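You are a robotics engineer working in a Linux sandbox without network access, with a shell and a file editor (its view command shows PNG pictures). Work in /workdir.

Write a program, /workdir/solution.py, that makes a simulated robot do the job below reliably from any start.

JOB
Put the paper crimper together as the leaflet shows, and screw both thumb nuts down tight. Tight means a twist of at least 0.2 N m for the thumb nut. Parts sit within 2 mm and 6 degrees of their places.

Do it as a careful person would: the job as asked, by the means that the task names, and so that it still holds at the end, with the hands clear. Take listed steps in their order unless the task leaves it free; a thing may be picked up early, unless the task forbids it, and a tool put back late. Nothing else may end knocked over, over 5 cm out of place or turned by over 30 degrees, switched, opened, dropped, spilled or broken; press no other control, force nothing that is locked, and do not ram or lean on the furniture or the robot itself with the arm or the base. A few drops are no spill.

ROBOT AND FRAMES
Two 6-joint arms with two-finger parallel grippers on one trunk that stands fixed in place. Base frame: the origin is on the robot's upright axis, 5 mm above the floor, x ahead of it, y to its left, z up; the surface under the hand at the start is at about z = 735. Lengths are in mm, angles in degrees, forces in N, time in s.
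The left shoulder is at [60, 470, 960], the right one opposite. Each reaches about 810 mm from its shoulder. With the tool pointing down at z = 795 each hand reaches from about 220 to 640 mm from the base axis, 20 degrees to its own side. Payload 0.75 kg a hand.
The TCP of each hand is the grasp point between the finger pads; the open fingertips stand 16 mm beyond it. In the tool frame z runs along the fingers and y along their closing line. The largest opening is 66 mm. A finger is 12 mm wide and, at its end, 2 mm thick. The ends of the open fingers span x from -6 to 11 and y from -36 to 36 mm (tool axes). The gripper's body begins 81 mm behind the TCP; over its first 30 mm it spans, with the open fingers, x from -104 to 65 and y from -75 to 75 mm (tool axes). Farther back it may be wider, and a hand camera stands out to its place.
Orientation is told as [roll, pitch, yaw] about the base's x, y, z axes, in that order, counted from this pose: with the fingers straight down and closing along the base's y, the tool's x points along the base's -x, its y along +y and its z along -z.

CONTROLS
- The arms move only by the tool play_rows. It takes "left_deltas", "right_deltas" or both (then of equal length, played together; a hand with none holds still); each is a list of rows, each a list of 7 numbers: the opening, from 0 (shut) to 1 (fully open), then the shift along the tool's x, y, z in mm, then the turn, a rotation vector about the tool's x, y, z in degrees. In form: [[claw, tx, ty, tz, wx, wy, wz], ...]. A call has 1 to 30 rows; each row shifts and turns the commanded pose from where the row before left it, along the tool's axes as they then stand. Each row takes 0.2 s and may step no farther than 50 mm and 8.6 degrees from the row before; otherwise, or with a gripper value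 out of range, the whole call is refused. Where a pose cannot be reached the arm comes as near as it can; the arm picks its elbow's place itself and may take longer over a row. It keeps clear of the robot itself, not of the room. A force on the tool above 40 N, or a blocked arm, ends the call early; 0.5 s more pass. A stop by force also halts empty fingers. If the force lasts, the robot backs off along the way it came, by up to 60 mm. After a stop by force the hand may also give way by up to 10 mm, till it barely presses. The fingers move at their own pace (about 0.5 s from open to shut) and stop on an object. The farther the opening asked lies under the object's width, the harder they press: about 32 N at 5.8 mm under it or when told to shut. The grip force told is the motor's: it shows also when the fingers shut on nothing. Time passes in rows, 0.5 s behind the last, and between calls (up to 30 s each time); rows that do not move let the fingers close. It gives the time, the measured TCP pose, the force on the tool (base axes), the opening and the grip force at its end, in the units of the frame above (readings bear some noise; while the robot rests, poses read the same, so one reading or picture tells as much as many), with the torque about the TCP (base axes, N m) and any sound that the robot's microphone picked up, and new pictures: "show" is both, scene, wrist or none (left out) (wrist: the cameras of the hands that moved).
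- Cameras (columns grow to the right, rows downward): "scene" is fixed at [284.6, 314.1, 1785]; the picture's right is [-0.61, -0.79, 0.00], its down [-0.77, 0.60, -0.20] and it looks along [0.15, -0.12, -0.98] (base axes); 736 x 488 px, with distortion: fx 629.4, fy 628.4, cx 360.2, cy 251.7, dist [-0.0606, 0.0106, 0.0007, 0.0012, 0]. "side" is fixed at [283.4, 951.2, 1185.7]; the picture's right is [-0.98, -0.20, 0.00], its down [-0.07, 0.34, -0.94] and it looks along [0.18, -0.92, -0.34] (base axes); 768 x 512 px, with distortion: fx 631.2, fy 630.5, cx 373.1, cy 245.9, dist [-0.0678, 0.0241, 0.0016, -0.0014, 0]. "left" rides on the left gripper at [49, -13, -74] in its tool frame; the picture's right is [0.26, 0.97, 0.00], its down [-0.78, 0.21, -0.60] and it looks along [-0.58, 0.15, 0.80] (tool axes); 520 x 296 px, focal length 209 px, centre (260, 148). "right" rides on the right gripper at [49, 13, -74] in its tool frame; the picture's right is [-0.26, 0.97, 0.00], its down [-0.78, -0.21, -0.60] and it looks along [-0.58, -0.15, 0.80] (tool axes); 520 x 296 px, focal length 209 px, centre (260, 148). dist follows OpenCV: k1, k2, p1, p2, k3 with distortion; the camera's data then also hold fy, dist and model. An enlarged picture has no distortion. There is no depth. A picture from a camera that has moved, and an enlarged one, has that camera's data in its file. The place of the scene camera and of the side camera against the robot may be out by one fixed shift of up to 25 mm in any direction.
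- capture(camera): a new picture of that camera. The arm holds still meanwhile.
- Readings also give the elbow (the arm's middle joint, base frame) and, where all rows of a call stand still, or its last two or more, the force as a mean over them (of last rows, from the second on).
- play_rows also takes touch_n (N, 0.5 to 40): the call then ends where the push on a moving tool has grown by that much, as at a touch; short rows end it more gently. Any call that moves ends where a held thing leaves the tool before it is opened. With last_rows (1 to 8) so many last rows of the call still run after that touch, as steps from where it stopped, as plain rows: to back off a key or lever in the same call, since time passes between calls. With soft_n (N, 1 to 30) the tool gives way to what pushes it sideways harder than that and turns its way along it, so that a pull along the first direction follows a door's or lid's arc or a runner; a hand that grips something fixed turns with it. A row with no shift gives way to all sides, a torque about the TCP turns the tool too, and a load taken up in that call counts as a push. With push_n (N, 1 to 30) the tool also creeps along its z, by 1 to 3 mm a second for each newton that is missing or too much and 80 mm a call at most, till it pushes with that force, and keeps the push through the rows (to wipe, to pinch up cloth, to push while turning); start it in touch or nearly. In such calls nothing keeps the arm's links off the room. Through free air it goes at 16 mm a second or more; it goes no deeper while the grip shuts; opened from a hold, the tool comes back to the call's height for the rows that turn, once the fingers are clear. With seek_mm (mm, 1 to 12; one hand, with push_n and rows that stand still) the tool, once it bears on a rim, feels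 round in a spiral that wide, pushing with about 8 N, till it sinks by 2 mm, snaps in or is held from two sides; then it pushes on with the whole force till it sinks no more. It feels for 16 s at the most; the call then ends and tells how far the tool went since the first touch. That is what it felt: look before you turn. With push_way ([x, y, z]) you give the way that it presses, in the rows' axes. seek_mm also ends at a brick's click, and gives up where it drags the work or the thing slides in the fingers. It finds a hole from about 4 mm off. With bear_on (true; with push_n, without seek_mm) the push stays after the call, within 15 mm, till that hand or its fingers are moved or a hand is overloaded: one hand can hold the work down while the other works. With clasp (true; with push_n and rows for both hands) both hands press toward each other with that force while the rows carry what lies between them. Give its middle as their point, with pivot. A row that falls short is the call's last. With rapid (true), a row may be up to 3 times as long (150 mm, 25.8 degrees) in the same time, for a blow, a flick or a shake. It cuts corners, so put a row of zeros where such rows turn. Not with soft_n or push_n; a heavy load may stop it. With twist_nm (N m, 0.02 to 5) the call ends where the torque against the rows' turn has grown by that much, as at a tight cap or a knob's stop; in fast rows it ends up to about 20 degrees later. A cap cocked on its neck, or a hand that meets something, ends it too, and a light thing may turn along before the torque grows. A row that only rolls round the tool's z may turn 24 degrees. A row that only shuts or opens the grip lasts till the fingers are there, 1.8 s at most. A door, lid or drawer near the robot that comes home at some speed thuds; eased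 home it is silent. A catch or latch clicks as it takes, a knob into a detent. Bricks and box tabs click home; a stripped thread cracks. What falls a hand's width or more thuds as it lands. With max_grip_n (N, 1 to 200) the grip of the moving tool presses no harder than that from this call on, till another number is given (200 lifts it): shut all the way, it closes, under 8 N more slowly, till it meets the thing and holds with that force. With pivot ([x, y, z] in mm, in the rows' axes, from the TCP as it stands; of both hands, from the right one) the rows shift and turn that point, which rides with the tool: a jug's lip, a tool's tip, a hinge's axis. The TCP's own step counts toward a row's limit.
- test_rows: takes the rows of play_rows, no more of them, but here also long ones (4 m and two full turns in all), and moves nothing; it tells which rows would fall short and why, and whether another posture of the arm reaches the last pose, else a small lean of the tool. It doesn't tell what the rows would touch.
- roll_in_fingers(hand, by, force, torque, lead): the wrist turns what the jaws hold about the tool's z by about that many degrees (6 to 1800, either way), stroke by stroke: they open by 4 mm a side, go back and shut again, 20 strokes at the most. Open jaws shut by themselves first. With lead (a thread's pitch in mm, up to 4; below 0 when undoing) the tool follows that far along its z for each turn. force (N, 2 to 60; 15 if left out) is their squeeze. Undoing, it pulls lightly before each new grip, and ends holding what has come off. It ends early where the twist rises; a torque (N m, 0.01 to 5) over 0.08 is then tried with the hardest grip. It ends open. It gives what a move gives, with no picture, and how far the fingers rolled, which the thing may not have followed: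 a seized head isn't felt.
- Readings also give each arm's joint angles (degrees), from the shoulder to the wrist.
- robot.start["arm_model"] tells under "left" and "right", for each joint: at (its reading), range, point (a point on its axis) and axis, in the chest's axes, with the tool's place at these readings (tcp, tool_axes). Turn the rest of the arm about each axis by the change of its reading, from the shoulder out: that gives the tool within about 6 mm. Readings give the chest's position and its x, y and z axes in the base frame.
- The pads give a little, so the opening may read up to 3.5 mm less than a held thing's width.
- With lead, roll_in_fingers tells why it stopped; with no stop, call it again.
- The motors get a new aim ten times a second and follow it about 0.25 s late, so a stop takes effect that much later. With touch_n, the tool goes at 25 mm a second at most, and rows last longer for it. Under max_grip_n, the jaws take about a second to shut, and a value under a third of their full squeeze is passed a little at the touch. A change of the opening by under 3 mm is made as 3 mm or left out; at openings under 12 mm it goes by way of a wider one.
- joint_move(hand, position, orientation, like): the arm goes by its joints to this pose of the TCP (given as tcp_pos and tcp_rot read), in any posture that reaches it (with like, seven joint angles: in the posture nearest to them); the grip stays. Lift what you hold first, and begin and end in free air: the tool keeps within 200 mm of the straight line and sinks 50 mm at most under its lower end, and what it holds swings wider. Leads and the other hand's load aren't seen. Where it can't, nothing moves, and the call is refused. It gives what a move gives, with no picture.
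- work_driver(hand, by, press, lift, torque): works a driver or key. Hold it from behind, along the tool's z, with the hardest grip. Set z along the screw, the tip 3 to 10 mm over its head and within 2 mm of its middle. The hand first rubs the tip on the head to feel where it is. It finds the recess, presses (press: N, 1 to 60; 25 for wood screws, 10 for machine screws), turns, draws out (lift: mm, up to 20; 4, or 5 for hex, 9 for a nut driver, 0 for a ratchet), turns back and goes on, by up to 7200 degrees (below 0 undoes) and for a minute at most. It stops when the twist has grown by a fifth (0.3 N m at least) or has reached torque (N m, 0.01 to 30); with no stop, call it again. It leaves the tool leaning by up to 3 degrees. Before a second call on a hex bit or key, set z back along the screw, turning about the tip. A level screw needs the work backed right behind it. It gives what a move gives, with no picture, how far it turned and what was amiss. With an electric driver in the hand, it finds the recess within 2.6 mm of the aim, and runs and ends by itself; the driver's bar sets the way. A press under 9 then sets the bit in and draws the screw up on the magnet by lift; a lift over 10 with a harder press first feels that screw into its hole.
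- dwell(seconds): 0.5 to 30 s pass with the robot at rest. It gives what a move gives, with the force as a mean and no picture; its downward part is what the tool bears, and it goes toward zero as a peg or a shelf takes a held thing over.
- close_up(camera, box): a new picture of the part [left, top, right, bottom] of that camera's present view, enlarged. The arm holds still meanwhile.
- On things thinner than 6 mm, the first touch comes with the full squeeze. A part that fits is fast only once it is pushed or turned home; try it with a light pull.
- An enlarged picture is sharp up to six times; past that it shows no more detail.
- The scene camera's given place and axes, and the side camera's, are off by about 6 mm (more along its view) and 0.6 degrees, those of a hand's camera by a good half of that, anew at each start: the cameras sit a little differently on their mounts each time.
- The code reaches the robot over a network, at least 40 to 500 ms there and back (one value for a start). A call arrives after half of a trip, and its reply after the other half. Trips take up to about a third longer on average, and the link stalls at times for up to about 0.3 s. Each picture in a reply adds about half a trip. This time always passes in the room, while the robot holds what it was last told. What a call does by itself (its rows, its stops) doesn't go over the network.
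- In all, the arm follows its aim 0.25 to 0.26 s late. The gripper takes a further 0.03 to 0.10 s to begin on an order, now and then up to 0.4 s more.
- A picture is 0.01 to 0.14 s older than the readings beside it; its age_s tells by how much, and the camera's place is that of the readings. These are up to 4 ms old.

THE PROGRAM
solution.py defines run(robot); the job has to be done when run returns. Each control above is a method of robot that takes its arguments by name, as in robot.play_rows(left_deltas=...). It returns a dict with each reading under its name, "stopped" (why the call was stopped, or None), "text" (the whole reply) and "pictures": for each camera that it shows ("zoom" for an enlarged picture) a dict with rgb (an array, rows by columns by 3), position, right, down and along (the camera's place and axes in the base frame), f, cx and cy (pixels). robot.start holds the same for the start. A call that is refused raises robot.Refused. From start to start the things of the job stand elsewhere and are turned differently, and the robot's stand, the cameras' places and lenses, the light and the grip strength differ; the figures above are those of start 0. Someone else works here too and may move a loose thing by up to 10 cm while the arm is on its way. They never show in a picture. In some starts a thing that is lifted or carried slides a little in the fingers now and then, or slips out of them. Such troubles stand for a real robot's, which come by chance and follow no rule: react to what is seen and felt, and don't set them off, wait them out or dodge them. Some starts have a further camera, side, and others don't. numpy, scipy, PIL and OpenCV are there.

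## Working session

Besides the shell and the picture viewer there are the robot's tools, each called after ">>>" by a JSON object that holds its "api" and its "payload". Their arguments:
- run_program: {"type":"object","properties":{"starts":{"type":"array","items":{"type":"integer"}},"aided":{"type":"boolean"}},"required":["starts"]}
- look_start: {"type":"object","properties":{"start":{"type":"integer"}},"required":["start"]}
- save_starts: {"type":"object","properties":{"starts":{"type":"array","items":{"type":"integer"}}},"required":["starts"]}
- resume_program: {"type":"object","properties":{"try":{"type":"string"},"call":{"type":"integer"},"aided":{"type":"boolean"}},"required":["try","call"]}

Start 0 reads:
time: 0.0
left_tcp_pos: [376.5, 326.3, 987.0]
left_tcp_rot: [0.2, 0.6, -0.1]
left_contact_force: [0.8, -0.1, 0.3]
left_wrist_torque: [0.06, 0.03, -0.01]
left_width: 66.0
left_grasp_force: 0.1
left_joint angles: [24.4, -0.1, 0.0, 104.3, 0.1, 76.5, 24.2]
left_elbow: [114.0, 446.2, 1260.0]
right_tcp_pos: [353.2, -29.3, 1012.4]
right_tcp_rot: [-0.8, 0.5, 0.1]
right_contact_force: [0.7, 1.3, -0.1]
right_wrist_torque: [-0.03, 0.02, 0.01]
right_width: 66.0
right_grasp_force: 0.0
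right_joint angles: [56.4, 40.1, 0.0, 38.2, 0.0, 102.7, 56.2]
right_elbow: [192.0, -270.8, 1151.1]
chest position: [0.0, 0.0, 960.1]
chest axes: [[1.0, 0.0, 0.0], [0.0, 1.0, 0.0], [0.0, 0.0, 1.0]]
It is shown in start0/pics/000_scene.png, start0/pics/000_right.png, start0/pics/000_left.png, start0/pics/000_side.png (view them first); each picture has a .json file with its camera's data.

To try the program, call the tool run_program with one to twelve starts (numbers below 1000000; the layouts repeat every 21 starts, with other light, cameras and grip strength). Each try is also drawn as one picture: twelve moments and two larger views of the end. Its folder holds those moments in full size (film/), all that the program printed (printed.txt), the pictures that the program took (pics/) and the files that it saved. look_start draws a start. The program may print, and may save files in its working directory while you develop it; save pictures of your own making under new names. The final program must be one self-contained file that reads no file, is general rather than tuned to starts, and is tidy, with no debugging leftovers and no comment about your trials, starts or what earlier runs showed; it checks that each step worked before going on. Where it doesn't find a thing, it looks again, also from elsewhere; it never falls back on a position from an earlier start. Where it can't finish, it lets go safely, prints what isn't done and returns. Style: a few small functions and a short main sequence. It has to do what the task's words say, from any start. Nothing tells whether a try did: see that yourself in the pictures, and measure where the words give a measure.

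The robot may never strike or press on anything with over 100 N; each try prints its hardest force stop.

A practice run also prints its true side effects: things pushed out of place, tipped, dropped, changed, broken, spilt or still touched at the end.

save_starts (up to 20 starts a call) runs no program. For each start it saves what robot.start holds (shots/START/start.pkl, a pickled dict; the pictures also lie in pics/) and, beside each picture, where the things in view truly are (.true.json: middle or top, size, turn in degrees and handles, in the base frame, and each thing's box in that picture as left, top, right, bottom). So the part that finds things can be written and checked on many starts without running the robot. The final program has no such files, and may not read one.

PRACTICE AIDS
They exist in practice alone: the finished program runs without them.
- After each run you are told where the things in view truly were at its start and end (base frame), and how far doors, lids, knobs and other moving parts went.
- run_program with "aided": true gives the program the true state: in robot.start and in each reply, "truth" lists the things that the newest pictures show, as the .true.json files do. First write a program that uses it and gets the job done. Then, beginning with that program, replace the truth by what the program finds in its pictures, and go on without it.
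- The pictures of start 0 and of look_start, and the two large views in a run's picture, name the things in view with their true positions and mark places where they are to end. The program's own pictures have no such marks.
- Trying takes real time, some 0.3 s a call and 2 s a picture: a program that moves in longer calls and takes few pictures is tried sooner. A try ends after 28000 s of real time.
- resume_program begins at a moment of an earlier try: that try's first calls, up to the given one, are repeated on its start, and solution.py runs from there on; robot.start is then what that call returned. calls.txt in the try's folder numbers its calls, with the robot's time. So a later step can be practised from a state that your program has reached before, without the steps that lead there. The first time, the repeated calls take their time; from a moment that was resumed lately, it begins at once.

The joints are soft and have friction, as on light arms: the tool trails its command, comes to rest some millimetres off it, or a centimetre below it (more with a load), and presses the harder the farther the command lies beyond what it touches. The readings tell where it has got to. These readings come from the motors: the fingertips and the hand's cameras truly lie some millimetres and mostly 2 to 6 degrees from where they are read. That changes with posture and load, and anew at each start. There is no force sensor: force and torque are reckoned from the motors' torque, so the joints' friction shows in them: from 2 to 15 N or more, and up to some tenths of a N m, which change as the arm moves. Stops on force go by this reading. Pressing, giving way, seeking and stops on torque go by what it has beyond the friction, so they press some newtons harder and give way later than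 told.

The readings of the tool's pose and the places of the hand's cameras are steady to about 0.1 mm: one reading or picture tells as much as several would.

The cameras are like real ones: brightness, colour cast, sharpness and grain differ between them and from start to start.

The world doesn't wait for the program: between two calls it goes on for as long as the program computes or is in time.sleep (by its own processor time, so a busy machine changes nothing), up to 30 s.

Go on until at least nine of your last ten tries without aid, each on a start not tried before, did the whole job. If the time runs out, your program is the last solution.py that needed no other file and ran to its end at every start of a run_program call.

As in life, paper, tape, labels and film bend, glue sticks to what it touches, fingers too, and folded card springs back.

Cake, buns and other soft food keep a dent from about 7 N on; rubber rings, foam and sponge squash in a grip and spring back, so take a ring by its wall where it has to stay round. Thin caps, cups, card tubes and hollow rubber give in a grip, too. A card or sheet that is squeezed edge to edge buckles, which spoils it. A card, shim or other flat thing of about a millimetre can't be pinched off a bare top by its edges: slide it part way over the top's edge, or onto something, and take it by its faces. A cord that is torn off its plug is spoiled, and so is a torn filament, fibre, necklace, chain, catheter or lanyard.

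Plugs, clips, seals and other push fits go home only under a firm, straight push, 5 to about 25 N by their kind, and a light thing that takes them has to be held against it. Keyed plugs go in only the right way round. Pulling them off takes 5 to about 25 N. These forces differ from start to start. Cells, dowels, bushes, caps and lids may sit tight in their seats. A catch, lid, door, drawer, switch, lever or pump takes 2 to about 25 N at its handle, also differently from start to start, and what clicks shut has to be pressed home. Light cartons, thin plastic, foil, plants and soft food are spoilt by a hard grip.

```bash
cd /workdir; ls -laR . | head -50; for f in start0/pics/*.json; do echo $f; cat $f; echo; done; nproc; free -g; python3 -c "import cv2, numpy, scipy; print(cv2.__version__, numpy.__version__, scipy.__version__)"
```

```text
.:
total 16
drwxr-xr-x  4 agent agent 4096 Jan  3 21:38 .
drwxr-xr-x 22 root  root  4096 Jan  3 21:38 ..
drwxr-xr-x  2 agent agent 4096 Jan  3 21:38 pics
drwxr-xr-x  3 agent agent 4096 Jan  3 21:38 start0

./pics:
total 8
drwxr-xr-x 2 agent agent 4096 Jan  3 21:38 .
drwxr-xr-x 4 agent agent 4096 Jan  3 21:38 ..

./start0:
total 12
drwxr-xr-x 3 agent agent 4096 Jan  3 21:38 .
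drwxr-xr-x 4 agent agent 4096 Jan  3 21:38 ..
drwxr-xr-x 2 agent agent 4096 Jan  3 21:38 pics

./start0/pics:
total 1436
drwxr-xr-x 2 agent agent   4096 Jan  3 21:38 .
drwxr-xr-x 3 agent agent   4096 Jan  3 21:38 ..
-rw-r--r-- 1 agent agent    196 Jan  1  1970 000_left.json
-rw-r--r-- 1 agent agent 211600 Jan  1  1970 000_left.png
-rw-r--r-- 1 agent agent    197 Jan  1  1970 000_right.json
-rw-r--r-- 1 agent agent 237581 Jan  1  1970 000_right.png
-rw-r--r-- 1 agent agent    273 Jan  1  1970 000_scene.json
-rw-r--r-- 1 agent agent 533258 Jan  1  1970 000_scene.png
-rw-r--r-- 1 agent agent    276 Jan  1  1970 000_side.json
-rw-r--r-- 1 agent agent 451486 Jan  1  1970 000_side.png
start0/pics/000_left.json
{"position": [327.9, 314.0, 1061.7], "right": [-0.2567, 0.9665, 0.0073], "down": [0.7816, 0.2032, 0.5898], "along": [0.5686, 0.1571, -0.8075], "f": 209.1, "cx": 260.0, "cy": 148.0, "age_s": 0.097}
start0/pics/000_right.json
{"position": [305.3, -16.6, 1086.7], "right": [0.2513, 0.9678, -0.0145], "down": [0.7812, -0.194, 0.5934], "along": [0.5715, -0.1604, -0.8048], "f": 209.1, "cx": 260.0, "cy": 148.0, "age_s": 0.097}
start0/pics/000_scene.json
{"position": [284.6, 314.1, 1785.0], "right": [-0.6145, -0.789, 0.0], "down": [-0.7738, 0.6026, -0.1952], "along": [0.154, -0.1199, -0.9808], "f": 629.4, "cx": 360.2, "cy": 251.7, "fy": 628.4, "dist": [-0.0606, 0.0106, 0.0007, 0.0012, 0], "model": "radial", "age_s": 0.103}
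start0/pics/000_side.json
{"position": [283.4, 951.2, 1185.7], "right": [-0.9806, -0.1961, 0.0], "down": [-0.0673, 0.3364, -0.9393], "along": [0.1842, -0.9211, -0.3431], "f": 631.2, "cx": 373.1, "cy": 245.9, "fy": 630.5, "dist": [-0.0678, 0.0241, 0.0016, -0.0014, 0], "model": "radial", "age_s": 0.084}
2
               total        used        free      shared  buff/cache   available
Mem:               3           0           3           0           0           3
Swap:              0           0           0
4.12.0 2.3.5 1.16.1
```

View /workdir/start0/pics/000_scene.png

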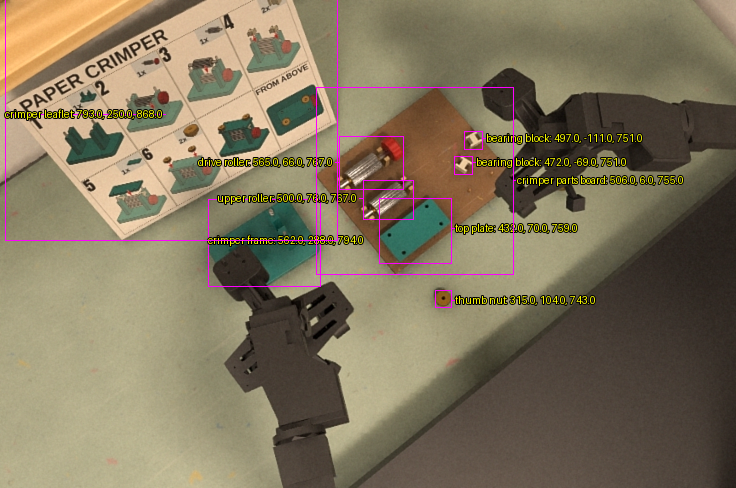

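View /workdir/start0/pics/000_right.png

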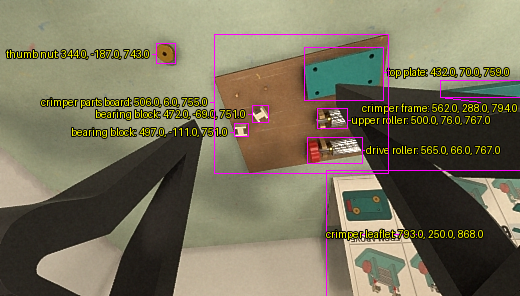

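View /workdir/start0/pics/000_left.png

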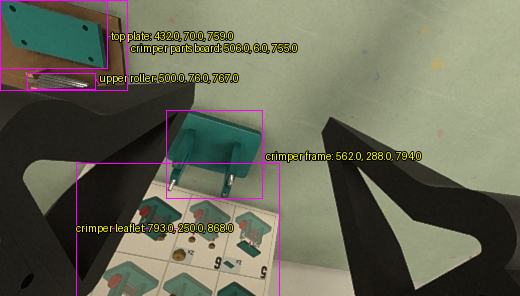

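View /workdir/start0/pics/000_side.png

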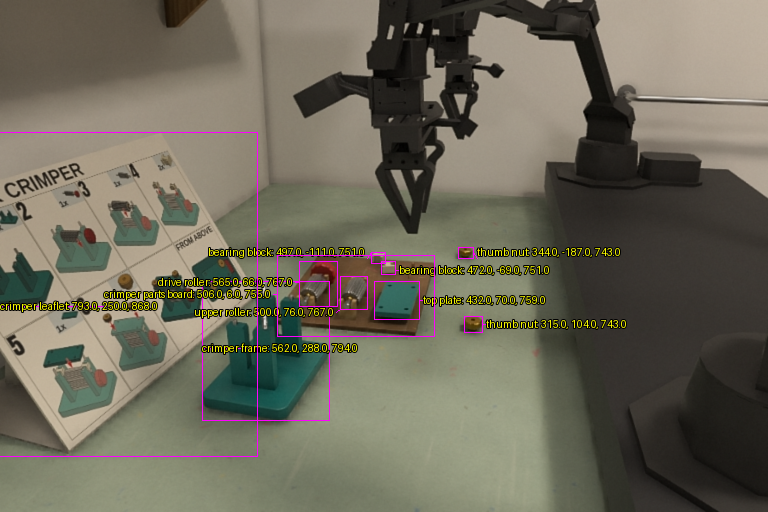

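>>> {"api": "save_starts", "payload": {"starts": [0,1,2,3,4,5,6,7,8,9,10,11,12,13,14,15,16,17,18,19]}}

```text
shots/0: start.pkl, pics/000_scene.true.json, pics/000_right.true.json, pics/000_left.true.json, pics/000_side.true.json
shots/1: start.pkl, pics/000_scene.true.json, pics/000_right.true.json, pics/000_left.true.json, pics/000_side.true.json
shots/2: start.pkl, pics/000_scene.true.json, pics/000_right.true.json, pics/000_left.true.json, pics/000_side.true.json
shots/3: start.pkl, pics/000_scene.true.json, pics/000_right.true.json, pics/000_left.true.json, pics/000_side.true.json
shots/4: start.pkl, pics/000_scene.true.json, pics/000_right.true.json, pics/000_left.true.json, pics/000_side.true.json
shots/5: start.pkl, pics/000_scene.true.json, pics/000_right.true.json, pics/000_left.true.json, pics/000_side.true.json
shots/6: start.pkl, pics/000_scene.true.json, pics/000_right.true.json, pics/000_left.true.json, pics/000_side.true.json
shots/7: start.pkl, pics/000_scene.true.json, pics/000_right.true.json, pics/000_left.true.json, pics/000_side.true.json
shots/8: start.pkl, pics/000_scene.true.json, pics/000_right.true.json, pics/000_left.true.json, pics/000_side.true.json
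shots/9: start.pkl, pics/000_scene.true.json, pics/000_right.true.json, pics/000_left.true.json, pics/000_side.true.json
shots/10: start.pkl, pics/000_scene.true.json, pics/000_right.true.json, pics/000_left.true.json, pics/000_side.true.json
shots/11: start.pkl, pics/000_scene.true.json, pics/000_right.true.json, pics/000_left.true.json, pics/000_side.true.json
shots/12: start.pkl, pics/000_scene.true.json, pics/000_right.true.json, pics/000_left.true.json, pics/000_side.true.json
shots/13: start.pkl, pics/000_scene.true.json, pics/000_right.true.json, pics/000_left.true.json, pics/000_side.true.json
shots/14: start.pkl, pics/000_scene.true.json, pics/000_right.true.json, pics/000_left.true.json, pics/000_side.true.json
shots/15: start.pkl, pics/000_scene.true.json, pics/000_right.true.json, pics/000_left.true.json, pics/000_side.true.json
shots/16: start.pkl, pics/000_scene.true.json, pics/000_right.true.json, pics/000_left.true.json, pics/000_side.true.json
shots/17: start.pkl, pics/000_scene.true.json, pics/000_right.true.json, pics/000_left.true.json, pics/000_side.true.json
shots/18: start.pkl, pics/000_scene.true.json, pics/000_right.true.json, pics/000_left.true.json, pics/000_side.true.json
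shots/19: start.pkl, pics/000_scene.true.json, pics/000_right.true.json, pics/000_left.true.json, pics/000_side.true.json
```

```bash
cd /workdir; ls shots shots/0 shots/0/* pics | head -60; cat shots/0/pics/*scene*.true.json
```

```text
shots/0/start.pkl

pics:

shots:
0
1
10
11
12
13
14
15
16
17
18
19
2
3
4
5
6
7
8
9

shots/0:
pics
start.pkl

shots/0/pics:
000_left.json
000_left.png
000_left.true.json
000_right.json
000_right.png
000_right.true.json
000_scene.json
000_scene.png
000_scene.true.json
000_side.json
000_side.png
000_side.true.json
{"time_s": 0.0, "things": [{"name": "crimper frame", "centre": [562.0, 288.0, 794.0], "size": [160.0, 110.0, 118.0], "yaw": -94.0, "tilt": 0, "foot_top_z": [735.0, 853.0], "box": [208, 199, 320, 286]}, {"name": "drive roller", "centre": [565.0, 66.0, 767.0], "size": [42.0, 42.0, 121.0], "yaw": 87.0, "tilt": 90, "foot_top_z": [746.0, 788.0], "box": [339, 136, 403, 189]}, {"name": "upper roller", "centre": [500.0, 76.0, 767.0], "size": [29.0, 29.0, 100.0], "yaw": -84.0, "tilt": 90, "foot_top_z": [752.0, 782.0], "box": [363, 180, 413, 219]}, {"name": "bearing block", "centre": [497.0, -111.0, 751.0], "size": [20.0, 22.0, 16.0], "yaw": -7.0, "tilt": 0, "foot_top_z": [743.0, 759.0], "box": [464, 131, 482, 149]}, {"name": "bearing block", "centre": [472.0, -69.0, 751.0], "size": [20.0, 22.0, 16.0], "yaw": -72.0, "tilt": 0, "foot_top_z": [743.0, 759.0], "box": [454, 156, 472, 174]}, {"name": "top plate", "centre": [432.0, 70.0, 759.0], "size": [110.0, 54.0, 8.0], "yaw": -90.0, "tilt": 0, "foot_top_z": [755.0, 763.0], "box": [379, 198, 451, 263]}, {"name": "thumb nut", "centre": [315.0, 104.0, 743.0], "size": [26.0, 26.0, 16.0], "yaw": -107.0, "tilt": 0, "foot_top_z": [735.0, 751.0], "box": [435, 290, 451, 307]}, {"name": "thumb nut", "centre":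 [344.0, -187.0, 743.0], "size": [26.0, 26.0, 16.0], "yaw": -148.0, "tilt": 0, "foot_top_z": [735.0, 751.0]}, {"name": "crimper parts board", "centre": [506.0, 6.0, 755.0], "size": [270.0, 220.0, 39.0], "yaw": -90.0, "tilt": 0, "foot_top_z": [735.0, 774.0], "box": [316, 87, 513, 274]}, {"name": "crimper leaflet", "centre": [793.0, 250.0, 868.0], "size": [420.0, 193.0, 265.0], "yaw": -97.0, "tilt": 0, "foot_top_z": [735.0, 1000.0], "box": [5, -6, 337, 240]}]}
```

```bash
cd /workdir; cat > ana0.py <<'E'
import json,glob,pickle,numpy as np
for s in range(20):
    T={}
    for f in glob.glob(f'shots/{s}/pics/*.true.json'):
        for t in json.load(open(f))['things']:
            T[(t['name'],tuple(t['centre']))]=t
    d=pickle.load(open(f'shots/{s}/start.pkl','rb'))
    print('---',s,d['left_tcp_pos'],d['right_tcp_pos'],d['chest position'],list(d['pictures']), d['pictures']['scene']['position'],d['pictures'].get('side',{}).get('position'))
    for k in sorted(T): t=T[k];print('   ',t['name'],t['centre'],t['size'],t['yaw'],t['tilt'],t['foot_top_z'])
d=pickle.load(open(f'shots/0/start.pkl','rb'))
for k,v in d.items():
    if k!='pictures': print(k,':',v)
E
python3 ana0.py
```

```text
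--- 0 [376.5, 326.3, 987.0] [353.2, -29.3, 1012.4] [0.0, 0.0, 960.1] ['scene', 'right', 'left', 'side'] [ 284.6  314.1 1785. ] [ 283.4  951.2 1185.7]
    bearing block [472.0, -69.0, 751.0] [20.0, 22.0, 16.0] -72.0 0 [743.0, 759.0]
    bearing block [497.0, -111.0, 751.0] [20.0, 22.0, 16.0] -7.0 0 [743.0, 759.0]
    crimper frame [562.0, 288.0, 794.0] [160.0, 110.0, 118.0] -94.0 0 [735.0, 853.0]
    crimper leaflet [793.0, 250.0, 868.0] [420.0, 193.0, 265.0] -97.0 0 [735.0, 1000.0]
    crimper parts board [506.0, 6.0, 755.0] [270.0, 220.0, 39.0] -90.0 0 [735.0, 774.0]
    drive roller [565.0, 66.0, 767.0] [42.0, 42.0, 121.0] 87.0 90 [746.0, 788.0]
    thumb nut [315.0, 104.0, 743.0] [26.0, 26.0, 16.0] -107.0 0 [735.0, 751.0]
    thumb nut [344.0, -187.0, 743.0] [26.0, 26.0, 16.0] -148.0 0 [735.0, 751.0]
    top plate [432.0, 70.0, 759.0] [110.0, 54.0, 8.0] -90.0 0 [755.0, 763.0]
    upper roller [500.0, 76.0, 767.0] [29.0, 29.0, 100.0] -84.0 90 [752.0, 782.0]
--- 1 [349.8, 55.6, 1017.0] [407.1, -278.0, 997.0] [0.1, -0.1, 960.0] ['scene', 'right', 'left', 'side'] [ 335.1   81.4 1663.5] [ 255.4  625.  1129.1]
    bearing block [363.0, -290.0, 754.0] [20.0, 22.0, 16.0] -177.0 180 [746.0, 762.0]
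    bearing block [491.0, -258.0, 762.0] [20.0, 22.0, 16.0] 39.0 0 [754.0, 770.0]
    crimper frame [566.0, 90.0, 805.0] [160.0, 110.0, 118.0] -77.0 0 [746.0, 864.0]
    crimper parts board [508.0, -212.0, 765.0] [270.0, 220.0, 39.0] -91.0 0 [746.0, 785.0]
    drive roller [569.0, -154.0, 778.0] [42.0, 42.0, 121.0] 86.0 90 [757.0, 799.0]
    thumb nut [341.0, -163.0, 754.0] [26.0, 26.0, 16.0] 40.0 0 [746.0, 762.0]
    thumb nut [499.0, -324.0, 762.0] [26.0, 26.0, 16.0] 5.0 0 [754.0, 770.0]
    top plate [436.0, -146.0, 770.0] [110.0, 54.0, 8.0] -91.0 0 [766.0, 774.0]
    upper roller [504.0, -142.0, 778.0] [29.0, 29.0, 100.0] -93.0 90 [763.0, 792.0]
--- 2 [400.6, 341.3, 1052.9] [284.4, -56.0, 1043.5] [0.1, -0.1, 960.1] ['scene', 'right', 'left', 'side'] [  67.5 -143.2 2002.4] [ 225.7  842.1 1175.8]
    bearing block [467.0, 159.0, 741.0] [20.0, 22.0, 16.0] -16.0 25 [729.0, 753.0]
    bearing block [471.0, -113.0, 748.0] [20.0, 22.0, 16.0] 106.0 0 [740.0, 756.0]
    crimper frame [543.0, 294.0, 791.0] [160.0, 110.0, 118.0] -116.0 0 [732.0, 850.0]
    crimper parts board [526.0, 15.0, 751.0] [270.0, 220.0, 39.0] -86.0 0 [732.0, 771.0]
    drive roller [583.0, 78.0, 764.0] [42.0, 42.0, 121.0] 90.0 90 [743.0, 785.0]
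    thumb nut [303.0, -14.0, 740.0] [26.0, 26.0, 16.0] 113.0 0 [732.0, 748.0]
    thumb nut [480.0, -185.0, 740.0] [26.0, 26.0, 16.0] -153.0 0 [732.0, 748.0]
    top plate [450.0, 75.0, 756.0] [110.0, 54.0, 8.0] -86.0 0 [752.0, 760.0]
    upper roller [517.0, 85.0, 764.0] [29.0, 29.0, 100.0] -88.0 90 [749.0, 779.0]
--- 3 [301.4, 187.3, 1091.5] [286.3, -43.9, 1057.4] [0.1, 0.1, 959.8] ['scene', 'right', 'left', 'side'] [ 258.4  402.5 1732.1] [-155.3 -456.4 1176.4]
    bearing block [561.0, -156.0, 752.0] [20.0, 22.0, 16.0] -40.0 0 [743.0, 760.0]
    bearing block [591.0, 119.0, 760.0] [20.0, 22.0, 16.0] -178.0 0 [751.0, 768.0]
    crimper frame [489.0, 314.0, 802.0] [160.0, 110.0, 118.0] -77.0 0 [743.0, 861.0]
    crimper parts board [496.0, 47.0, 763.0] [270.0, 220.0, 39.0] -79.0 0 [743.0, 782.0]
    drive roller [544.0, 117.0, 775.0] [42.0, 42.0, 121.0] 102.0 90 [754.0, 796.0]
    thumb nut [439.0, -158.0, 751.0] [26.0, 26.0, 16.0] 33.0 0 [743.0, 759.0]
    thumb nut [567.0, 22.0, 759.0] [26.0, 26.0, 16.0] -113.0 0 [751.0, 767.0]
    top plate [412.0, 97.0, 767.0] [110.0, 54.0, 8.0] -79.0 0 [763.0, 771.0]
    upper roller [478.0, 115.0, 775.0] [29.0, 29.0, 100.0] -86.0 90 [761.0, 790.0]
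--- 4 [277.9, 82.9, 1078.7] [388.9, -152.1, 981.2] [0.0, -0.0, 960.0] ['scene', 'right', 'left', 'side'] [ 210.3 -228.9 1738.6] [ 106.5  773.3 1102.7]
    bearing block [255.0, -48.0, 741.0] [20.0, 22.0, 16.0] 8.0 0 [733.0, 749.0]
    bearing block [506.0, -255.0, 741.0] [20.0, 22.0, 16.0] 68.0 0 [733.0, 749.0]
    crimper frame [490.0, 194.0, 792.0] [160.0, 110.0, 118.0] -89.0 0 [733.0, 851.0]
    crimper parts board [542.0, -60.0, 752.0] [270.0, 220.0, 39.0] -83.0 0 [733.0, 772.0]
    drive roller [594.0, 7.0, 765.0] [42.0, 42.0, 121.0] 95.0 90 [744.0, 786.0]
    thumb nut [377.0, -184.0, 741.0] [26.0, 26.0, 16.0] 113.0 0 [733.0, 749.0]
    thumb nut [451.0, -309.0, 741.0] [26.0, 26.0, 16.0] -140.0 0 [733.0, 749.0]
    top plate [461.0, -4.0, 757.0] [110.0, 54.0, 8.0] -83.0 0 [753.0, 761.0]
    upper roller [528.0, 9.0, 765.0] [29.0, 29.0, 100.0] -78.0 90 [750.0, 779.0]
--- 5 [368.6, 198.3, 1016.1] [339.8, -98.2, 984.0] [-0.1, -0.1, 959.9] ['scene', 'right', 'left', 'side'] [ 227.4  260.  1779.5] [  54.9  842.2 1188.8]
    bearing block [302.0, -220.0, 744.0] [20.0, 22.0, 16.0] -154.0 0 [736.0, 752.0]
    bearing block [509.0, -235.0, 744.0] [20.0, 22.0, 16.0] 153.0 0 [736.0, 752.0]
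    crimper frame [455.0, 252.0, 795.0] [160.0, 110.0, 118.0] -67.0 0 [736.0, 854.0]
    crimper leaflet [770.0, 225.0, 869.0] [420.0, 193.0, 265.0] -90.0 0 [736.0, 1001.0]
    crimper parts board [512.0, -25.0, 755.0] [270.0, 220.0, 39.0] -81.0 0 [736.0, 775.0]
    drive roller [562.0, 43.0, 768.0] [42.0, 42.0, 121.0] 97.0 90 [747.0, 789.0]
    thumb nut [502.0, -95.0, 752.0] [26.0, 26.0, 16.0] -179.0 0 [744.0, 760.0]
    thumb nut [565.0, -117.0, 752.0] [26.0, 26.0, 16.0] 110.0 0 [744.0, 760.0]
    top plate [430.0, 28.0, 760.0] [110.0, 54.0, 8.0] -81.0 0 [756.0, 764.0]
    upper roller [496.0, 43.0, 768.0] [29.0, 29.0, 100.0] -78.0 90 [753.0, 782.0]
--- 6 [315.7, 161.6, 1033.8] [268.4, -110.1, 1085.5] [-0.2, 0.0, 960.0] ['scene', 'right', 'left', 'side'] [ 106.4  300.6 2076. ] [  74.5 1134.3 1397.8]
    bearing block [337.0, -28.0, 758.0] [20.0, 22.0, 16.0] -165.0 0 [750.0, 766.0]
    bearing block [415.0, -163.0, 759.0] [20.0, 22.0, 16.0] 141.0 24 [747.0, 771.0]
    crimper frame [471.0, 233.0, 809.0] [160.0, 110.0, 118.0] -98.0 0 [750.0, 868.0]
    crimper parts board [503.0, -13.0, 769.0] [270.0, 220.0, 39.0] -89.0 0 [750.0, 789.0]
    drive roller [563.0, 47.0, 782.0] [42.0, 42.0, 121.0] 89.0 90 [761.0, 803.0]
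    thumb nut [620.0, -218.0, 758.0] [26.0, 26.0, 16.0] -85.0 0 [750.0, 766.0]
    thumb nut [622.0, -85.0, 761.0] [26.0, 26.0, 16.0] 76.0 56 [742.0, 780.0]
    top plate [429.0, 51.0, 774.0] [110.0, 54.0, 8.0] -89.0 0 [770.0, 778.0]
    upper roller [497.0, 57.0, 782.0] [29.0, 29.0, 100.0] -95.0 90 [767.0, 796.0]
--- 7 [423.4, 380.4, 1078.9] [351.4, -38.2, 963.1] [0.1, -0.0, 959.9] ['scene', 'right', 'left', 'side'] [ 223.5  103.5 1773.7] [ 483.5  890.6 1077.9]
    bearing block [289.0, 52.0, 746.0] [20.0, 22.0, 16.0] 157.0 0 [738.0, 754.0]
    bearing block [442.0, -253.0, 746.0] [20.0, 22.0, 16.0] 5.0 0 [738.0, 754.0]
    crimper frame [530.0, 258.0, 797.0] [160.0, 110.0, 118.0] -77.0 0 [738.0, 856.0]
    crimper parts board [514.0, -40.0, 757.0] [270.0, 220.0, 39.0] -87.0 0 [738.0, 777.0]
    drive roller [571.0, 22.0, 770.0] [42.0, 42.0, 121.0] 90.0 90 [749.0, 791.0]
    thumb nut [590.0, -221.0, 746.0] [26.0, 26.0, 16.0] 54.0 0 [738.0, 754.0]
    thumb nut [598.0, 131.0, 746.0] [26.0, 26.0, 16.0] -100.0 0 [738.0, 754.0]
    top plate [437.0, 21.0, 762.0] [110.0, 54.0, 8.0] -87.0 0 [758.0, 766.0]
    upper roller [505.0, 29.0, 770.0] [29.0, 29.0, 100.0] -82.0 90 [755.0, 784.0]
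--- 8 [315.3, 161.6, 1035.4] [395.3, -218.9, 991.7] [-0.2, 0.2, 960.1] ['scene', 'right', 'left', 'side'] [ 440.   -31.6 1700.6] [ 249.2  736.5 1174.6]
    bearing block [394.0, -17.0, 738.0] [20.0, 22.0, 16.0] -83.0 0 [730.0, 746.0]
    bearing block [690.0, -183.0, 740.0] [20.0, 22.0, 16.0] 94.0 90 [730.0, 750.0]
    crimper frame [556.0, 181.0, 789.0] [160.0, 110.0, 118.0] -57.0 0 [730.0, 848.0]
    crimper parts board [557.0, -121.0, 750.0] [270.0, 220.0, 39.0] -86.0 0 [730.0, 769.0]
    drive roller [612.0, -57.0, 762.0] [42.0, 42.0, 121.0] 92.0 90 [741.0, 783.0]
    thumb nut [265.0, -90.0, 738.0] [26.0, 26.0, 16.0] 34.0 0 [730.0, 746.0]
    thumb nut [569.0, -176.0, 746.0] [26.0, 26.0, 16.0] 120.0 0 [738.0, 754.0]
    top plate [479.0, -61.0, 754.0] [110.0, 54.0, 8.0] -86.0 0 [750.0, 758.0]
    upper roller [547.0, -51.0, 762.0] [29.0, 29.0, 100.0] -90.0 90 [748.0, 777.0]
--- 9 [344.2, 237.7, 1052.6] [270.7, -104.6, 1070.2] [-0.1, 0.0, 960.1] ['scene', 'right', 'left', 'side'] [ 171.3 -190.4 2033.6] [  73.9  810.4 1194.5]
    bearing block [436.0, -107.0, 742.0] [20.0, 22.0, 16.0] 36.0 41 [730.0, 755.0]
    bearing block [638.0, -46.0, 748.0] [20.0, 22.0, 16.0] 63.0 0 [740.0, 756.0]
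    crimper frame [534.0, 260.0, 791.0] [160.0, 110.0, 118.0] -94.0 0 [732.0, 850.0]
    crimper parts board [542.0, 14.0, 751.0] [270.0, 220.0, 39.0] -83.0 0 [732.0, 771.0]
    drive roller [594.0, 80.0, 764.0] [42.0, 42.0, 121.0] 95.0 90 [743.0, 785.0]
    thumb nut [384.0, 105.0, 740.0] [26.0, 26.0, 16.0] -142.0 0 [732.0, 748.0]
    thumb nut [548.0, -167.0, 740.0] [26.0, 26.0, 16.0] 178.0 0 [732.0, 748.0]
    top plate [461.0, 69.0, 756.0] [110.0, 54.0, 8.0] -83.0 0 [752.0, 760.0]
    upper roller [528.0, 82.0, 764.0] [29.0, 29.0, 100.0] -86.0 90 [749.0, 779.0]
--- 10 [467.6, 372.5, 1020.5] [348.8, -57.0, 968.6] [0.0, 0.0, 960.0] ['scene', 'right', 'left', 'side'] [ 249.    69.2 1794.9] [  27.   864.  1114.2]
    bearing block [295.0, 90.0, 751.0] [20.0, 22.0, 16.0] 66.0 0 [743.0, 759.0]
    bearing block [592.0, -104.0, 759.0] [20.0, 22.0, 16.0] -111.0 0 [751.0, 767.0]
    bee stand [707.0, 342.0, 1379.0] [140.0, 90.0, 32.0] -89.0 0 [1363.0, 1395.0]
    crimper frame [547.0, 261.0, 802.0] [160.0, 110.0, 118.0] -100.0 0 [743.0, 861.0]
    crimper leaflet [780.0, 245.0, 875.0] [420.0, 193.0, 265.0] -86.0 0 [743.0, 1008.0]
    crimper parts board [546.0, 16.0, 762.0] [270.0, 220.0, 39.0] -88.0 0 [743.0, 782.0]
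    drive roller [605.0, 78.0, 775.0] [42.0, 42.0, 121.0] 89.0 90 [754.0, 796.0]
    thumb nut [452.0, -175.0, 751.0] [26.0, 26.0, 16.0] -20.0 0 [743.0, 759.0]
    thumb nut [499.0, -194.0, 751.0] [26.0, 26.0, 16.0] -180.0 0 [743.0, 759.0]
    top plate [471.0, 79.0, 767.0] [110.0, 54.0, 8.0] -88.0 0 [763.0, 771.0]
    upper roller [539.0, 86.0, 775.0] [29.0, 29.0, 100.0] -84.0 90 [760.0, 789.0]
--- 11 [314.6, 163.6, 1038.5] [262.6, -124.0, 1091.7] [-0.1, 0.0, 960.1] ['scene', 'right', 'left', 'side'] [ 262.4 -191.4 1705.5] [ 137.8  756.7 1047.2]
    bearing block [331.0, -281.0, 751.0] [20.0, 22.0, 16.0] 177.0 0 [743.0, 759.0]
    bearing block [579.0, -155.0, 759.0] [20.0, 22.0, 16.0] -170.0 0 [751.0, 767.0]
    crimper frame [495.0, 152.0, 802.0] [160.0, 110.0, 118.0] -100.0 0 [743.0, 861.0]
    crimper parts board [497.0, -95.0, 762.0] [270.0, 220.0, 39.0] -86.0 0 [743.0, 782.0]
    drive roller [553.0, -32.0, 775.0] [42.0, 42.0, 121.0] 93.0 90 [754.0, 796.0]
    thumb nut [474.0, -160.0, 759.0] [26.0, 26.0, 16.0] 97.0 0 [751.0, 767.0]
    thumb nut [555.0, -211.0, 759.0] [26.0, 26.0, 16.0] -56.0 0 [751.0, 767.0]
    top plate [420.0, -35.0, 767.0] [110.0, 54.0, 8.0] -86.0 0 [763.0, 771.0]
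    upper roller [487.0, -25.0, 775.0] [29.0, 29.0, 100.0] -86.0 90 [760.0, 789.0]
--- 12 [305.1, 181.3, 1103.0] [393.0, -142.0, 974.0] [-0.1, 0.1, 960.0] ['scene', 'right', 'left', 'side'] [ 289.7   96.4 1795.9] [  33.4 1157.9 1228.3]
    bearing block [425.0, -123.0, 757.0] [20.0, 22.0, 16.0] 104.0 21 [745.0, 768.0]
    bearing block [605.0, -47.0, 764.0] [20.0, 22.0, 16.0] -57.0 0 [756.0, 772.0]
    crimper frame [564.0, 242.0, 807.0] [160.0, 110.0, 118.0] -87.0 0 [748.0, 866.0]
    crimper parts board [537.0, -27.0, 767.0] [270.0, 220.0, 39.0] -83.0 0 [748.0, 787.0]
    drive roller [589.0, 40.0, 780.0] [42.0, 42.0, 121.0] 95.0 90 [759.0, 801.0]
    thumb nut [345.0, -219.0, 756.0] [26.0, 26.0, 16.0] -143.0 0 [748.0, 764.0]
    thumb nut [477.0, -256.0, 756.0] [26.0, 26.0, 16.0] 18.0 0 [748.0, 764.0]
    top plate [456.0, 28.0, 772.0] [110.0, 54.0, 8.0] -83.0 0 [768.0, 776.0]
    upper roller [523.0, 42.0, 780.0] [29.0, 29.0, 100.0] -86.0 90 [765.0, 794.0]
--- 13 [306.7, 178.2, 1069.5] [324.6, -141.5, 994.2] [-0.0, 0.1, 959.8] ['scene', 'right', 'left', 'side'] [ 342.4  275.5 1749.1] [ 220.7  855.3 1138. ]
    bearing block [394.0, -78.0, 753.0] [20.0, 22.0, 16.0] -129.0 0 [745.0, 761.0]
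    bearing block [485.0, 104.0, 753.0] [20.0, 22.0, 16.0] -159.0 0 [745.0, 761.0]
    crimper frame [522.0, 234.0, 804.0] [160.0, 110.0, 118.0] -90.0 0 [745.0, 863.0]
    crimper parts board [570.0, -75.0, 764.0] [270.0, 220.0, 39.0] -94.0 0 [745.0, 784.0]
    drive roller [634.0, -20.0, 777.0] [42.0, 42.0, 121.0] 82.0 90 [756.0, 798.0]
    thumb nut [548.0, -197.0, 761.0] [26.0, 26.0, 16.0] 150.0 0 [753.0, 769.0]
    thumb nut [637.0, 214.0, 753.0] [26.0, 26.0, 16.0] 56.0 0 [745.0, 761.0]
    top plate [502.0, -4.0, 769.0] [110.0, 54.0, 8.0] -94.0 0 [765.0, 773.0]
    upper roller [570.0, -5.0, 777.0] [29.0, 29.0, 100.0] -86.0 90 [762.0, 791.0]
--- 14 [375.4, 239.3, 1028.6] [333.2, -119.9, 1049.4] [0.1, -0.1, 960.1] ['scene', 'right', 'left', 'side'] [ 111.2 -274.8 2013.1] [-195.9  449.8 1163.4]
    bearing block [477.0, -226.0, 763.0] [20.0, 22.0, 16.0] -168.0 0 [755.0, 771.0]
    bearing block [643.0, 69.0, 755.0] [20.0, 22.0, 16.0] 100.0 0 [747.0, 763.0]
    crimper frame [546.0, 178.0, 806.0] [160.0, 110.0, 118.0] -75.0 0 [747.0, 865.0]
    crimper leaflet [775.0, 183.0, 880.0] [420.0, 193.0, 265.0] -79.0 0 [747.0, 1012.0]
    crimper parts board [549.0, -124.0, 766.0] [270.0, 220.0, 39.0] -80.0 0 [747.0, 786.0]
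    drive roller [598.0, -55.0, 779.0] [42.0, 42.0, 121.0] 101.0 90 [758.0, 800.0]
    thumb nut [418.0, 208.0, 755.0] [26.0, 26.0, 16.0] -148.0 0 [747.0, 763.0]
    thumb nut [643.0, -236.0, 763.0] [26.0, 26.0, 16.0] -169.0 0 [755.0, 771.0]
    top plate [466.0, -72.0, 771.0] [110.0, 54.0, 8.0] -80.0 0 [767.0, 775.0]
    upper roller [532.0, -55.0, 779.0] [29.0, 29.0, 100.0] -86.0 90 [764.0, 793.0]
--- 15 [331.4, 125.7, 1024.2] [265.7, -641.1, 1056.0] [-0.1, 0.0, 959.9] ['scene', 'right', 'left', 'side'] [ 137.8   82.3 1842.8] [-292.3  403.7 1321.9]
    bearing block [311.0, 9.0, 747.0] [20.0, 22.0, 16.0] 61.0 0 [739.0, 755.0]
    bearing block [391.0, 11.0, 747.0] [20.0, 22.0, 16.0] -114.0 0 [739.0, 755.0]
    crimper frame [532.0, 183.0, 798.0] [160.0, 110.0, 118.0] -108.0 0 [739.0, 857.0]
    crimper parts board [559.0, -103.0, 759.0] [270.0, 220.0, 39.0] -80.0 0 [739.0, 778.0]
    drive roller [608.0, -34.0, 771.0] [42.0, 42.0, 121.0] 104.0 90 [750.0, 792.0]
    thumb nut [602.0, -215.0, 755.0] [26.0, 26.0, 16.0] 93.0 0 [747.0, 763.0]
    thumb nut [677.0, -196.0, 755.0] [26.0, 26.0, 16.0] -47.0 0 [747.0, 763.0]
    top plate [476.0, -51.0, 763.0] [110.0, 54.0, 8.0] -80.0 0 [759.0, 767.0]
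    upper roller [542.0, -35.0, 771.0] [29.0, 29.0, 100.0] -101.0 90 [757.0, 786.0]
--- 16 [315.3, 160.1, 1088.6] [331.5, -124.2, 1013.2] [-0.0, 0.1, 959.9] ['scene', 'right', 'left', 'side'] [ 139.2 -130.8 1787.3] [ 125.8  829.3 1128.6]
    bearing block [302.0, -144.0, 750.0] [20.0, 22.0, 16.0] 150.0 0 [742.0, 758.0]
    bearing block [637.0, -307.0, 750.0] [20.0, 22.0, 16.0] 136.0 0 [742.0, 758.0]
    crimper frame [530.0, 115.0, 801.0] [160.0, 110.0, 118.0] -86.0 0 [742.0, 860.0]
    crimper parts board [556.0, -128.0, 762.0] [270.0, 220.0, 39.0] -92.0 0 [742.0, 781.0]
    drive roller [618.0, -70.0, 774.0] [42.0, 42.0, 121.0] 84.0 90 [753.0, 795.0]
    thumb nut [282.0, 45.0, 750.0] [26.0, 26.0, 16.0] 28.0 0 [742.0, 758.0]
    thumb nut [453.0, -267.0, 753.0] [26.0, 26.0, 16.0] 8.0 57 [736.0, 771.0]
    top plate [485.0, -60.0, 766.0] [110.0, 54.0, 8.0] -92.0 0 [762.0, 770.0]
    upper roller [553.0, -58.0, 774.0] [29.0, 29.0, 100.0] -92.0 90 [760.0, 789.0]
--- 17 [355.2, 222.0, 1038.8] [332.4, -122.3, 1029.6] [-0.2, -0.1, 960.0] ['scene', 'right', 'left', 'side'] [ 263.4  283.9 1736.7] [ 190.2  831.  1181.6]
    bearing block [381.0, 47.0, 740.0] [20.0, 22.0, 16.0] -100.0 0 [731.0, 748.0]
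    bearing block [649.0, -179.0, 741.0] [20.0, 22.0, 16.0] 70.0 90 [731.0, 751.0]
    crimper frame [520.0, 250.0, 790.0] [160.0, 110.0, 118.0] -79.0 0 [731.0, 849.0]
    crimper parts board [558.0, -23.0, 751.0] [270.0, 220.0, 39.0] -94.0 0 [731.0, 770.0]
    drive roller [622.0, 32.0, 763.0] [42.0, 42.0, 121.0] 83.0 90 [742.0, 784.0]
    thumb nut [477.0, -245.0, 739.0] [26.0, 26.0, 16.0] -51.0 0 [731.0, 747.0]
    thumb nut [535.0, -248.0, 739.0] [26.0, 26.0, 16.0] 58.0 0 [731.0, 747.0]
    top plate [490.0, 47.0, 755.0] [110.0, 54.0, 8.0] -94.0 0 [751.0, 759.0]
    upper roller [558.0, 47.0, 763.0] [29.0, 29.0, 100.0] -97.0 90 [749.0, 778.0]
--- 18 [359.5, 214.7, 1058.2] [324.1, -142.2, 1030.6] [0.1, 0.0, 960.0] ['scene', 'right', 'left', 'side'] [ 276.6  233.1 1747.1] [ 233.1  789.4 1208.2]
    bearing block [445.0, -292.0, 756.0] [20.0, 22.0, 16.0] 81.0 0 [748.0, 764.0]
    bearing block [515.0, -135.0, 764.0] [20.0, 22.0, 16.0] -119.0 0 [756.0, 772.0]
    crimper frame [546.0, 235.0, 807.0] [160.0, 110.0, 118.0] -77.0 0 [748.0, 866.0]
    crimper parts board [553.0, -28.0, 768.0] [270.0, 220.0, 39.0] -79.0 0 [748.0, 787.0]
    drive roller [600.0, 43.0, 780.0] [42.0, 42.0, 121.0] 98.0 90 [759.0, 801.0]
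    thumb nut [401.0, -144.0, 756.0] [26.0, 26.0, 16.0] -67.0 0 [748.0, 764.0]
    thumb nut [614.0, -227.0, 756.0] [26.0, 26.0, 16.0] -160.0 0 [748.0, 764.0]
    top plate [469.0, 22.0, 772.0] [110.0, 54.0, 8.0] -79.0 0 [768.0, 776.0]
    upper roller [535.0, 40.0, 780.0] [29.0, 29.0, 100.0] -73.0 90 [766.0, 795.0]
--- 19 [328.0, 260.1, 1090.8] [353.5, -7.6, 968.7] [0.3, -0.1, 960.0] ['scene', 'right', 'left', 'side'] [ 245.1  257.6 1769.7] [   8.5  894.8 1259.6]
    bearing block [301.0, 107.0, 751.0] [20.0, 22.0, 16.0] -166.0 0 [743.0, 759.0]
    bearing block [642.0, 164.0, 752.0] [20.0, 22.0, 16.0] 120.0 26 [740.0, 764.0]
    crimper frame [489.0, 323.0, 802.0] [160.0, 110.0, 118.0] -101.0 0 [743.0, 861.0]
    crimper parts board [527.0, 26.0, 762.0] [270.0, 220.0, 39.0] -87.0 0 [743.0, 782.0]
    drive roller [584.0, 88.0, 775.0] [42.0, 42.0, 121.0] 88.0 90 [754.0, 796.0]
    thumb nut [283.0, 56.0, 751.0] [26.0, 26.0, 16.0] 166.0 0 [743.0, 759.0]
    thumb nut [486.0, -12.0, 759.0] [26.0, 26.0, 16.0] 160.0 0 [751.0, 767.0]
    top plate [451.0, 88.0, 767.0] [110.0, 54.0, 8.0] -87.0 0 [763.0, 771.0]
    upper roller [519.0, 96.0, 775.0] [29.0, 29.0, 100.0] -84.0 90 [760.0, 790.0]
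stopped : None
text : time: 0.0
left_tcp_pos: [376.5, 326.3, 987.0]
left_tcp_rot: [0.2, 0.6, -0.1]
left_contact_force: [0.8, -0.1, 0.3]
left_wrist_torque: [0.06, 0.03, -0.01]
left_width: 66.0
left_grasp_force: 0.1
left_joint angles: [24.4, -0.1, 0.0, 104.3, 0.1, 76.5, 24.2]
left_elbow: [114.0, 446.2, 1260.0]
right_tcp_pos: [353.2, -29.3, 1012.4]
right_tcp_rot: [-0.8, 0.5, 0.1]
right_contact_force: [0.7, 1.3, -0.1]
right_wrist_torque: [-0.03, 0.02, 0.01]
right_width: 66.0
right_grasp_force: 0.0
right_joint angles: [56.4, 40.1, 0.0, 38.2, 0.0, 102.7, 56.2]
right_elbow: [192.0, -270.8, 1151.1]
chest position: [0.0, 0.0, 960.1]
chest axes: [[1.0, 0.0, 0.0], [0.0, 1.0, 0.0], [0.0, 0.0, 1.0]]
time : 0.0
left_tcp_pos : [376.5, 326.3, 987.0]
left_tcp_rot : [0.2, 0.6, -0.1]
left_contact_force : [0.8, -0.1, 0.3]
left_wrist_torque : [0.06, 0.03, -0.01]
left_width : 66.0
left_grasp_force : 0.1
left_joint angles : [24.4, -0.1, 0.0, 104.3, 0.1, 76.5, 24.2]
left_elbow : [114.0, 446.2, 1260.0]
right_tcp_pos : [353.2, -29.3, 1012.4]
right_tcp_rot : [-0.8, 0.5, 0.1]
right_contact_force : [0.7, 1.3, -0.1]
right_wrist_torque : [-0.03, 0.02, 0.01]
right_width : 66.0
right_grasp_force : 0.0
right_joint angles : [56.4, 40.1, 0.0, 38.2, 0.0, 102.7, 56.2]
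right_elbow : [192.0, -270.8, 1151.1]
chest position : [0.0, 0.0, 960.1]
chest axes : [[1.0, 0.0, 0.0], [0.0, 1.0, 0.0], [0.0, 0.0, 1.0]]
arm_model : {'left': {'at': [24.38, -0.1, 0.0, 104.3, 0.06, 76.49, 24.23], 'range': [[-175.0, 175.0], [-104.0, 70.0], [0.0, 0.0], [2.0, 178.0], [-175.0, 175.0], [-105.0, 126.0], [-175.0, 175.0]], 'point': [[60.0, 470.0, -48.1], [60.0, 470.0, 0.0], [60.0, 470.0, 0.0], [113.8, 445.6, 300.1], [290.3, 365.6, 251.0], [378.6, 325.6, 226.5], [377.4, 326.0, 121.8]], 'axis': [[0.0, 0.0, -1.0], [0.4128, 0.9108, 0.0], [0.0, 0.0, 0.0], [0.4128, 0.9108, 0.0], [-0.883, 0.4002, 0.2453], [0.4126, 0.9109, -0.0011], [0.0115, -0.004, 0.9999]], 'slides': [False, False, False, False, False, False, False], 'tcp': [376.4, 326.4, 26.8], 'tool_axes': [[-0.9999, 0.0017, 0.0107], [0.0017, 1.0, 0.004], [-0.0107, 0.004, -0.9999]]}, 'right': {'at': [56.39, 40.08, 0.0, 38.19, -0.02, 102.69, 56.21], 'range': [[-175.0, 175.0], [-104.0, 70.0], [0.0, 0.0], [2.0, 178.0], [-175.0, 175.0], [-105.0, 126.0], [-175.0, 175.0]], 'point': [[60.0, -470.0, -48.0], [60.0, -470.0, 0.0], [60.0, -470.0, 0.0], [192.1, -271.2, 191.2], [300.5, -108.1, 231.9], [354.7, -26.6, 252.2], [353.8, -28.0, 147.5]], 'axis': [[0.0, 0.0, 1.0], [-0.8328, 0.5535, 0.0], [0.0, 0.0, 0.0], [-0.8328, 0.5535, 0.0], [0.542, 0.8154, 0.2033], [-0.8328, 0.5536, -0.0003], [-0.009, -0.0141, -0.9999]], 'slides': [False, False, False, False, False, False, False], 'tcp': [353.0, -29.4, 52.5], 'tool_axes': [[-1.0, -0.0022, 0.0082], [-0.0023, 0.9999, -0.014], [-0.0082, -0.0141, -0.9999]]}}
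```

```bash
cd /workdir; cat > solution.py <<'E'
def run(robot):
    print(robot.start.get('truth'))
    for box in ([0,0,340,240],[40,40,200,160],[150,0,310,110],[80,120,230,240],[190,60,340,180],[310,80,510,280],[330,120,430,230],[440,120,500,180],[200,190,330,290]):
        r=robot.close_up(camera='scene',box=box)
        p=r['pictures']['zoom']; print(box,{k:(v.shape if k=='rgb' else v) for k,v in p.items()}, r.get('time'))
    for box in ([190,270,340,430],[220,285,310,360],[280,240,440,340],[0,130,260,460],[450,300,500,345],[360,245,410,280]):
        r=robot.close_up(camera='side',box=box)
        p=r['pictures']['zoom']; print(box,{k:(v.shape if k=='rgb' else v) for k,v in p.items()}, r.get('time'))
    r=robot.close_up(camera='left',box=[150,100,280,210])
    p=r['pictures']['zoom']; print({k:(v.shape if k=='rgb' else v) for k,v in p.items()}, r.get('time'))
    print(r)
E
```

```text
(no output)
```

>>> {"api": "run_program", "payload": {"starts": [0], "aided": true}}

```text
start 0: the program ran to its end; ended at 3 s after 16 calls; force stops 0; side effects: none; picture: runs/002_start0/film.png
truly, at the start (base frame, mm): crimper frame middle [562.0, 288.0, 794.0], turned -94.0 degrees; drive roller middle [565.0, 66.0, 767.0], turned 87.0 degrees; upper roller middle [500.0, 76.0, 767.0], turned -84.0 degrees; bearing block middle [497.0, -111.0, 751.0], turned -7.0 degrees; bearing block middle [472.0, -69.0, 751.0], turned -72.0 degrees; top plate middle [432.0, 70.0, 759.0], turned -90.0 degrees; thumb nut middle [315.0, 104.0, 743.0], turned -107.0 degrees; thumb nut middle [344.0, -187.0, 743.0], turned -148.0 degrees; crimper parts board middle [506.0, 6.0, 755.0], turned -90.0 degrees; crimper leaflet middle [793.0, 250.0, 868.0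], turned -97.0 degrees
truly, at the end (base frame, mm): crimper frame middle [562.0, 288.0, 794.0], turned -94.0 degrees; drive roller middle [565.0, 66.0, 767.0], turned 87.0 degrees; upper roller middle [500.0, 76.0, 767.0], turned -84.0 degrees; bearing block middle [497.0, -111.0, 751.0], turned -7.0 degrees; bearing block middle [472.0, -69.0, 751.0], turned -72.0 degrees; top plate middle [432.0, 70.0, 759.0], turned -90.0 degrees; thumb nut middle [315.0, 104.0, 743.0], turned -107.0 degrees; thumb nut middle [344.0, -187.0, 743.0], turned -148.0 degrees; crimper parts board middle [506.0, 6.0, 755.0], turned -90.0 degrees; crimper leaflet middle [793.0, 250.0, 868.0], turned -97.0 degrees
aw': 87.0, 'tilt': 90, 'foot_top_z': [746.0, 788.0]}, {'name': 'upper roller', 'centre': [500.0, 76.0, 767.0], 'size': [29.0, 29.0, 100.0], 'yaw': -84.0, 'tilt': 90, 'foot_top_z': [752.0, 782.0]}, {'name': 'bearing block', 'centre': [497.0, -111.0, 751.0], 'size': [20.0, 22.0, 16.0], 'yaw': -7.0, 'tilt': 0, 'foot_top_z': [743.0, 759.0]}, {'name': 'bearing block', 'centre': [472.0, -69.0, 751.0], 'size': [20.0, 22.0, 16.0], 'yaw': -72.0, 'tilt': 0, 'foot_top_z': [743.0, 759.0]}, {'name': 'top plate', 'centre': [432.0, 70.0, 759.0], 'size': [110.0, 54.0, 8.0], 'yaw': -90.0, 'tilt': 0, 'foot_top_z': [755.0, 763.0]}, {'name': 'thumb nut', 'centre': [315.0, 104.0, 743.0], 'size': [26.0, 26.0, 16.0], 'yaw': -107.0, 'tilt': 0, 'foot_top_z': [735.0, 751.0]}, {'name': 'thumb nut', 'centre': [344.0, -187.0, 743.0], 'size': [26.0, 26.0, 16.0], 'yaw': -148.0, 'tilt': 0, 'foot_top_z': [735.0, 751.0]}, {'name': 'crimper parts board', 'centre': [506.0, 6.0, 755.0], 'size': [270.0, 220.0, 39.0], 'yaw': -90.0, 'tilt': 0, 'foot_top_z': [735.0, 774.0]}, {'name': 'crimper leaflet', 'centre': [793.0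, 250.0, 868.0], 'size': [420.0, 193.0, 265.0], 'yaw': -97.0, 'tilt': 0, 'foot_top_z': [735.0, 1000.0]}], 'pictures': {'zoom': {'position': array([ 327.8,  313.7, 1061.7]), 'right': array([-0.2572,  0.9664,  0.0058]), 'down': array([0.7819, 0.2047, 0.5888]), 'along': array([ 0.5679,  0.1559, -0.8082]), 'f': 562.7, 'cx': 381.1, 'cy': 129.2, 'age_s': 0.105, 'rgb': array([[[ 43,  41,  32],
        [ 45,  43,  33],
        [ 47,  45,  38],
        ...,
        [138, 145, 118],
        [138, 143, 117],
        [140, 145, 120]],

       [[ 48,  47,  38],
        [ 47,  47,  37],
        [ 49,  47,  39],
        ...,
        [136, 142, 115],
        [136, 142, 115],
        [139, 143, 119]],

       [[ 48,  48,  38],
        [ 48,  48,  38],
        [ 49,  47,  39],
        ...,
        [139, 144, 117],
        [137, 143, 116],
        [137, 143, 116]],

       ...,

       [[ 29,  26,  22],
        [ 28,  26,  22],
        [ 28,  27,  22],
        ...,
        [147, 156, 124],
        [148, 156, 124],
        [152, 160, 127]],

       [[ 29,  26,  22],
        [ 30,  27,  23],
        [ 28,  26,  22],
        ...,
        [145, 153, 122],
        [147, 155, 123],
        [149, 158, 126]],

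       [[ 30,  26,  23],
        [ 32,  29,  25],
        [ 30,  28,  23],
        ...,
        [144, 152, 122],
        [148, 154, 123],
        [152, 158, 127]]], shape=(296, 520, 3), dtype=uint8)}}}
```

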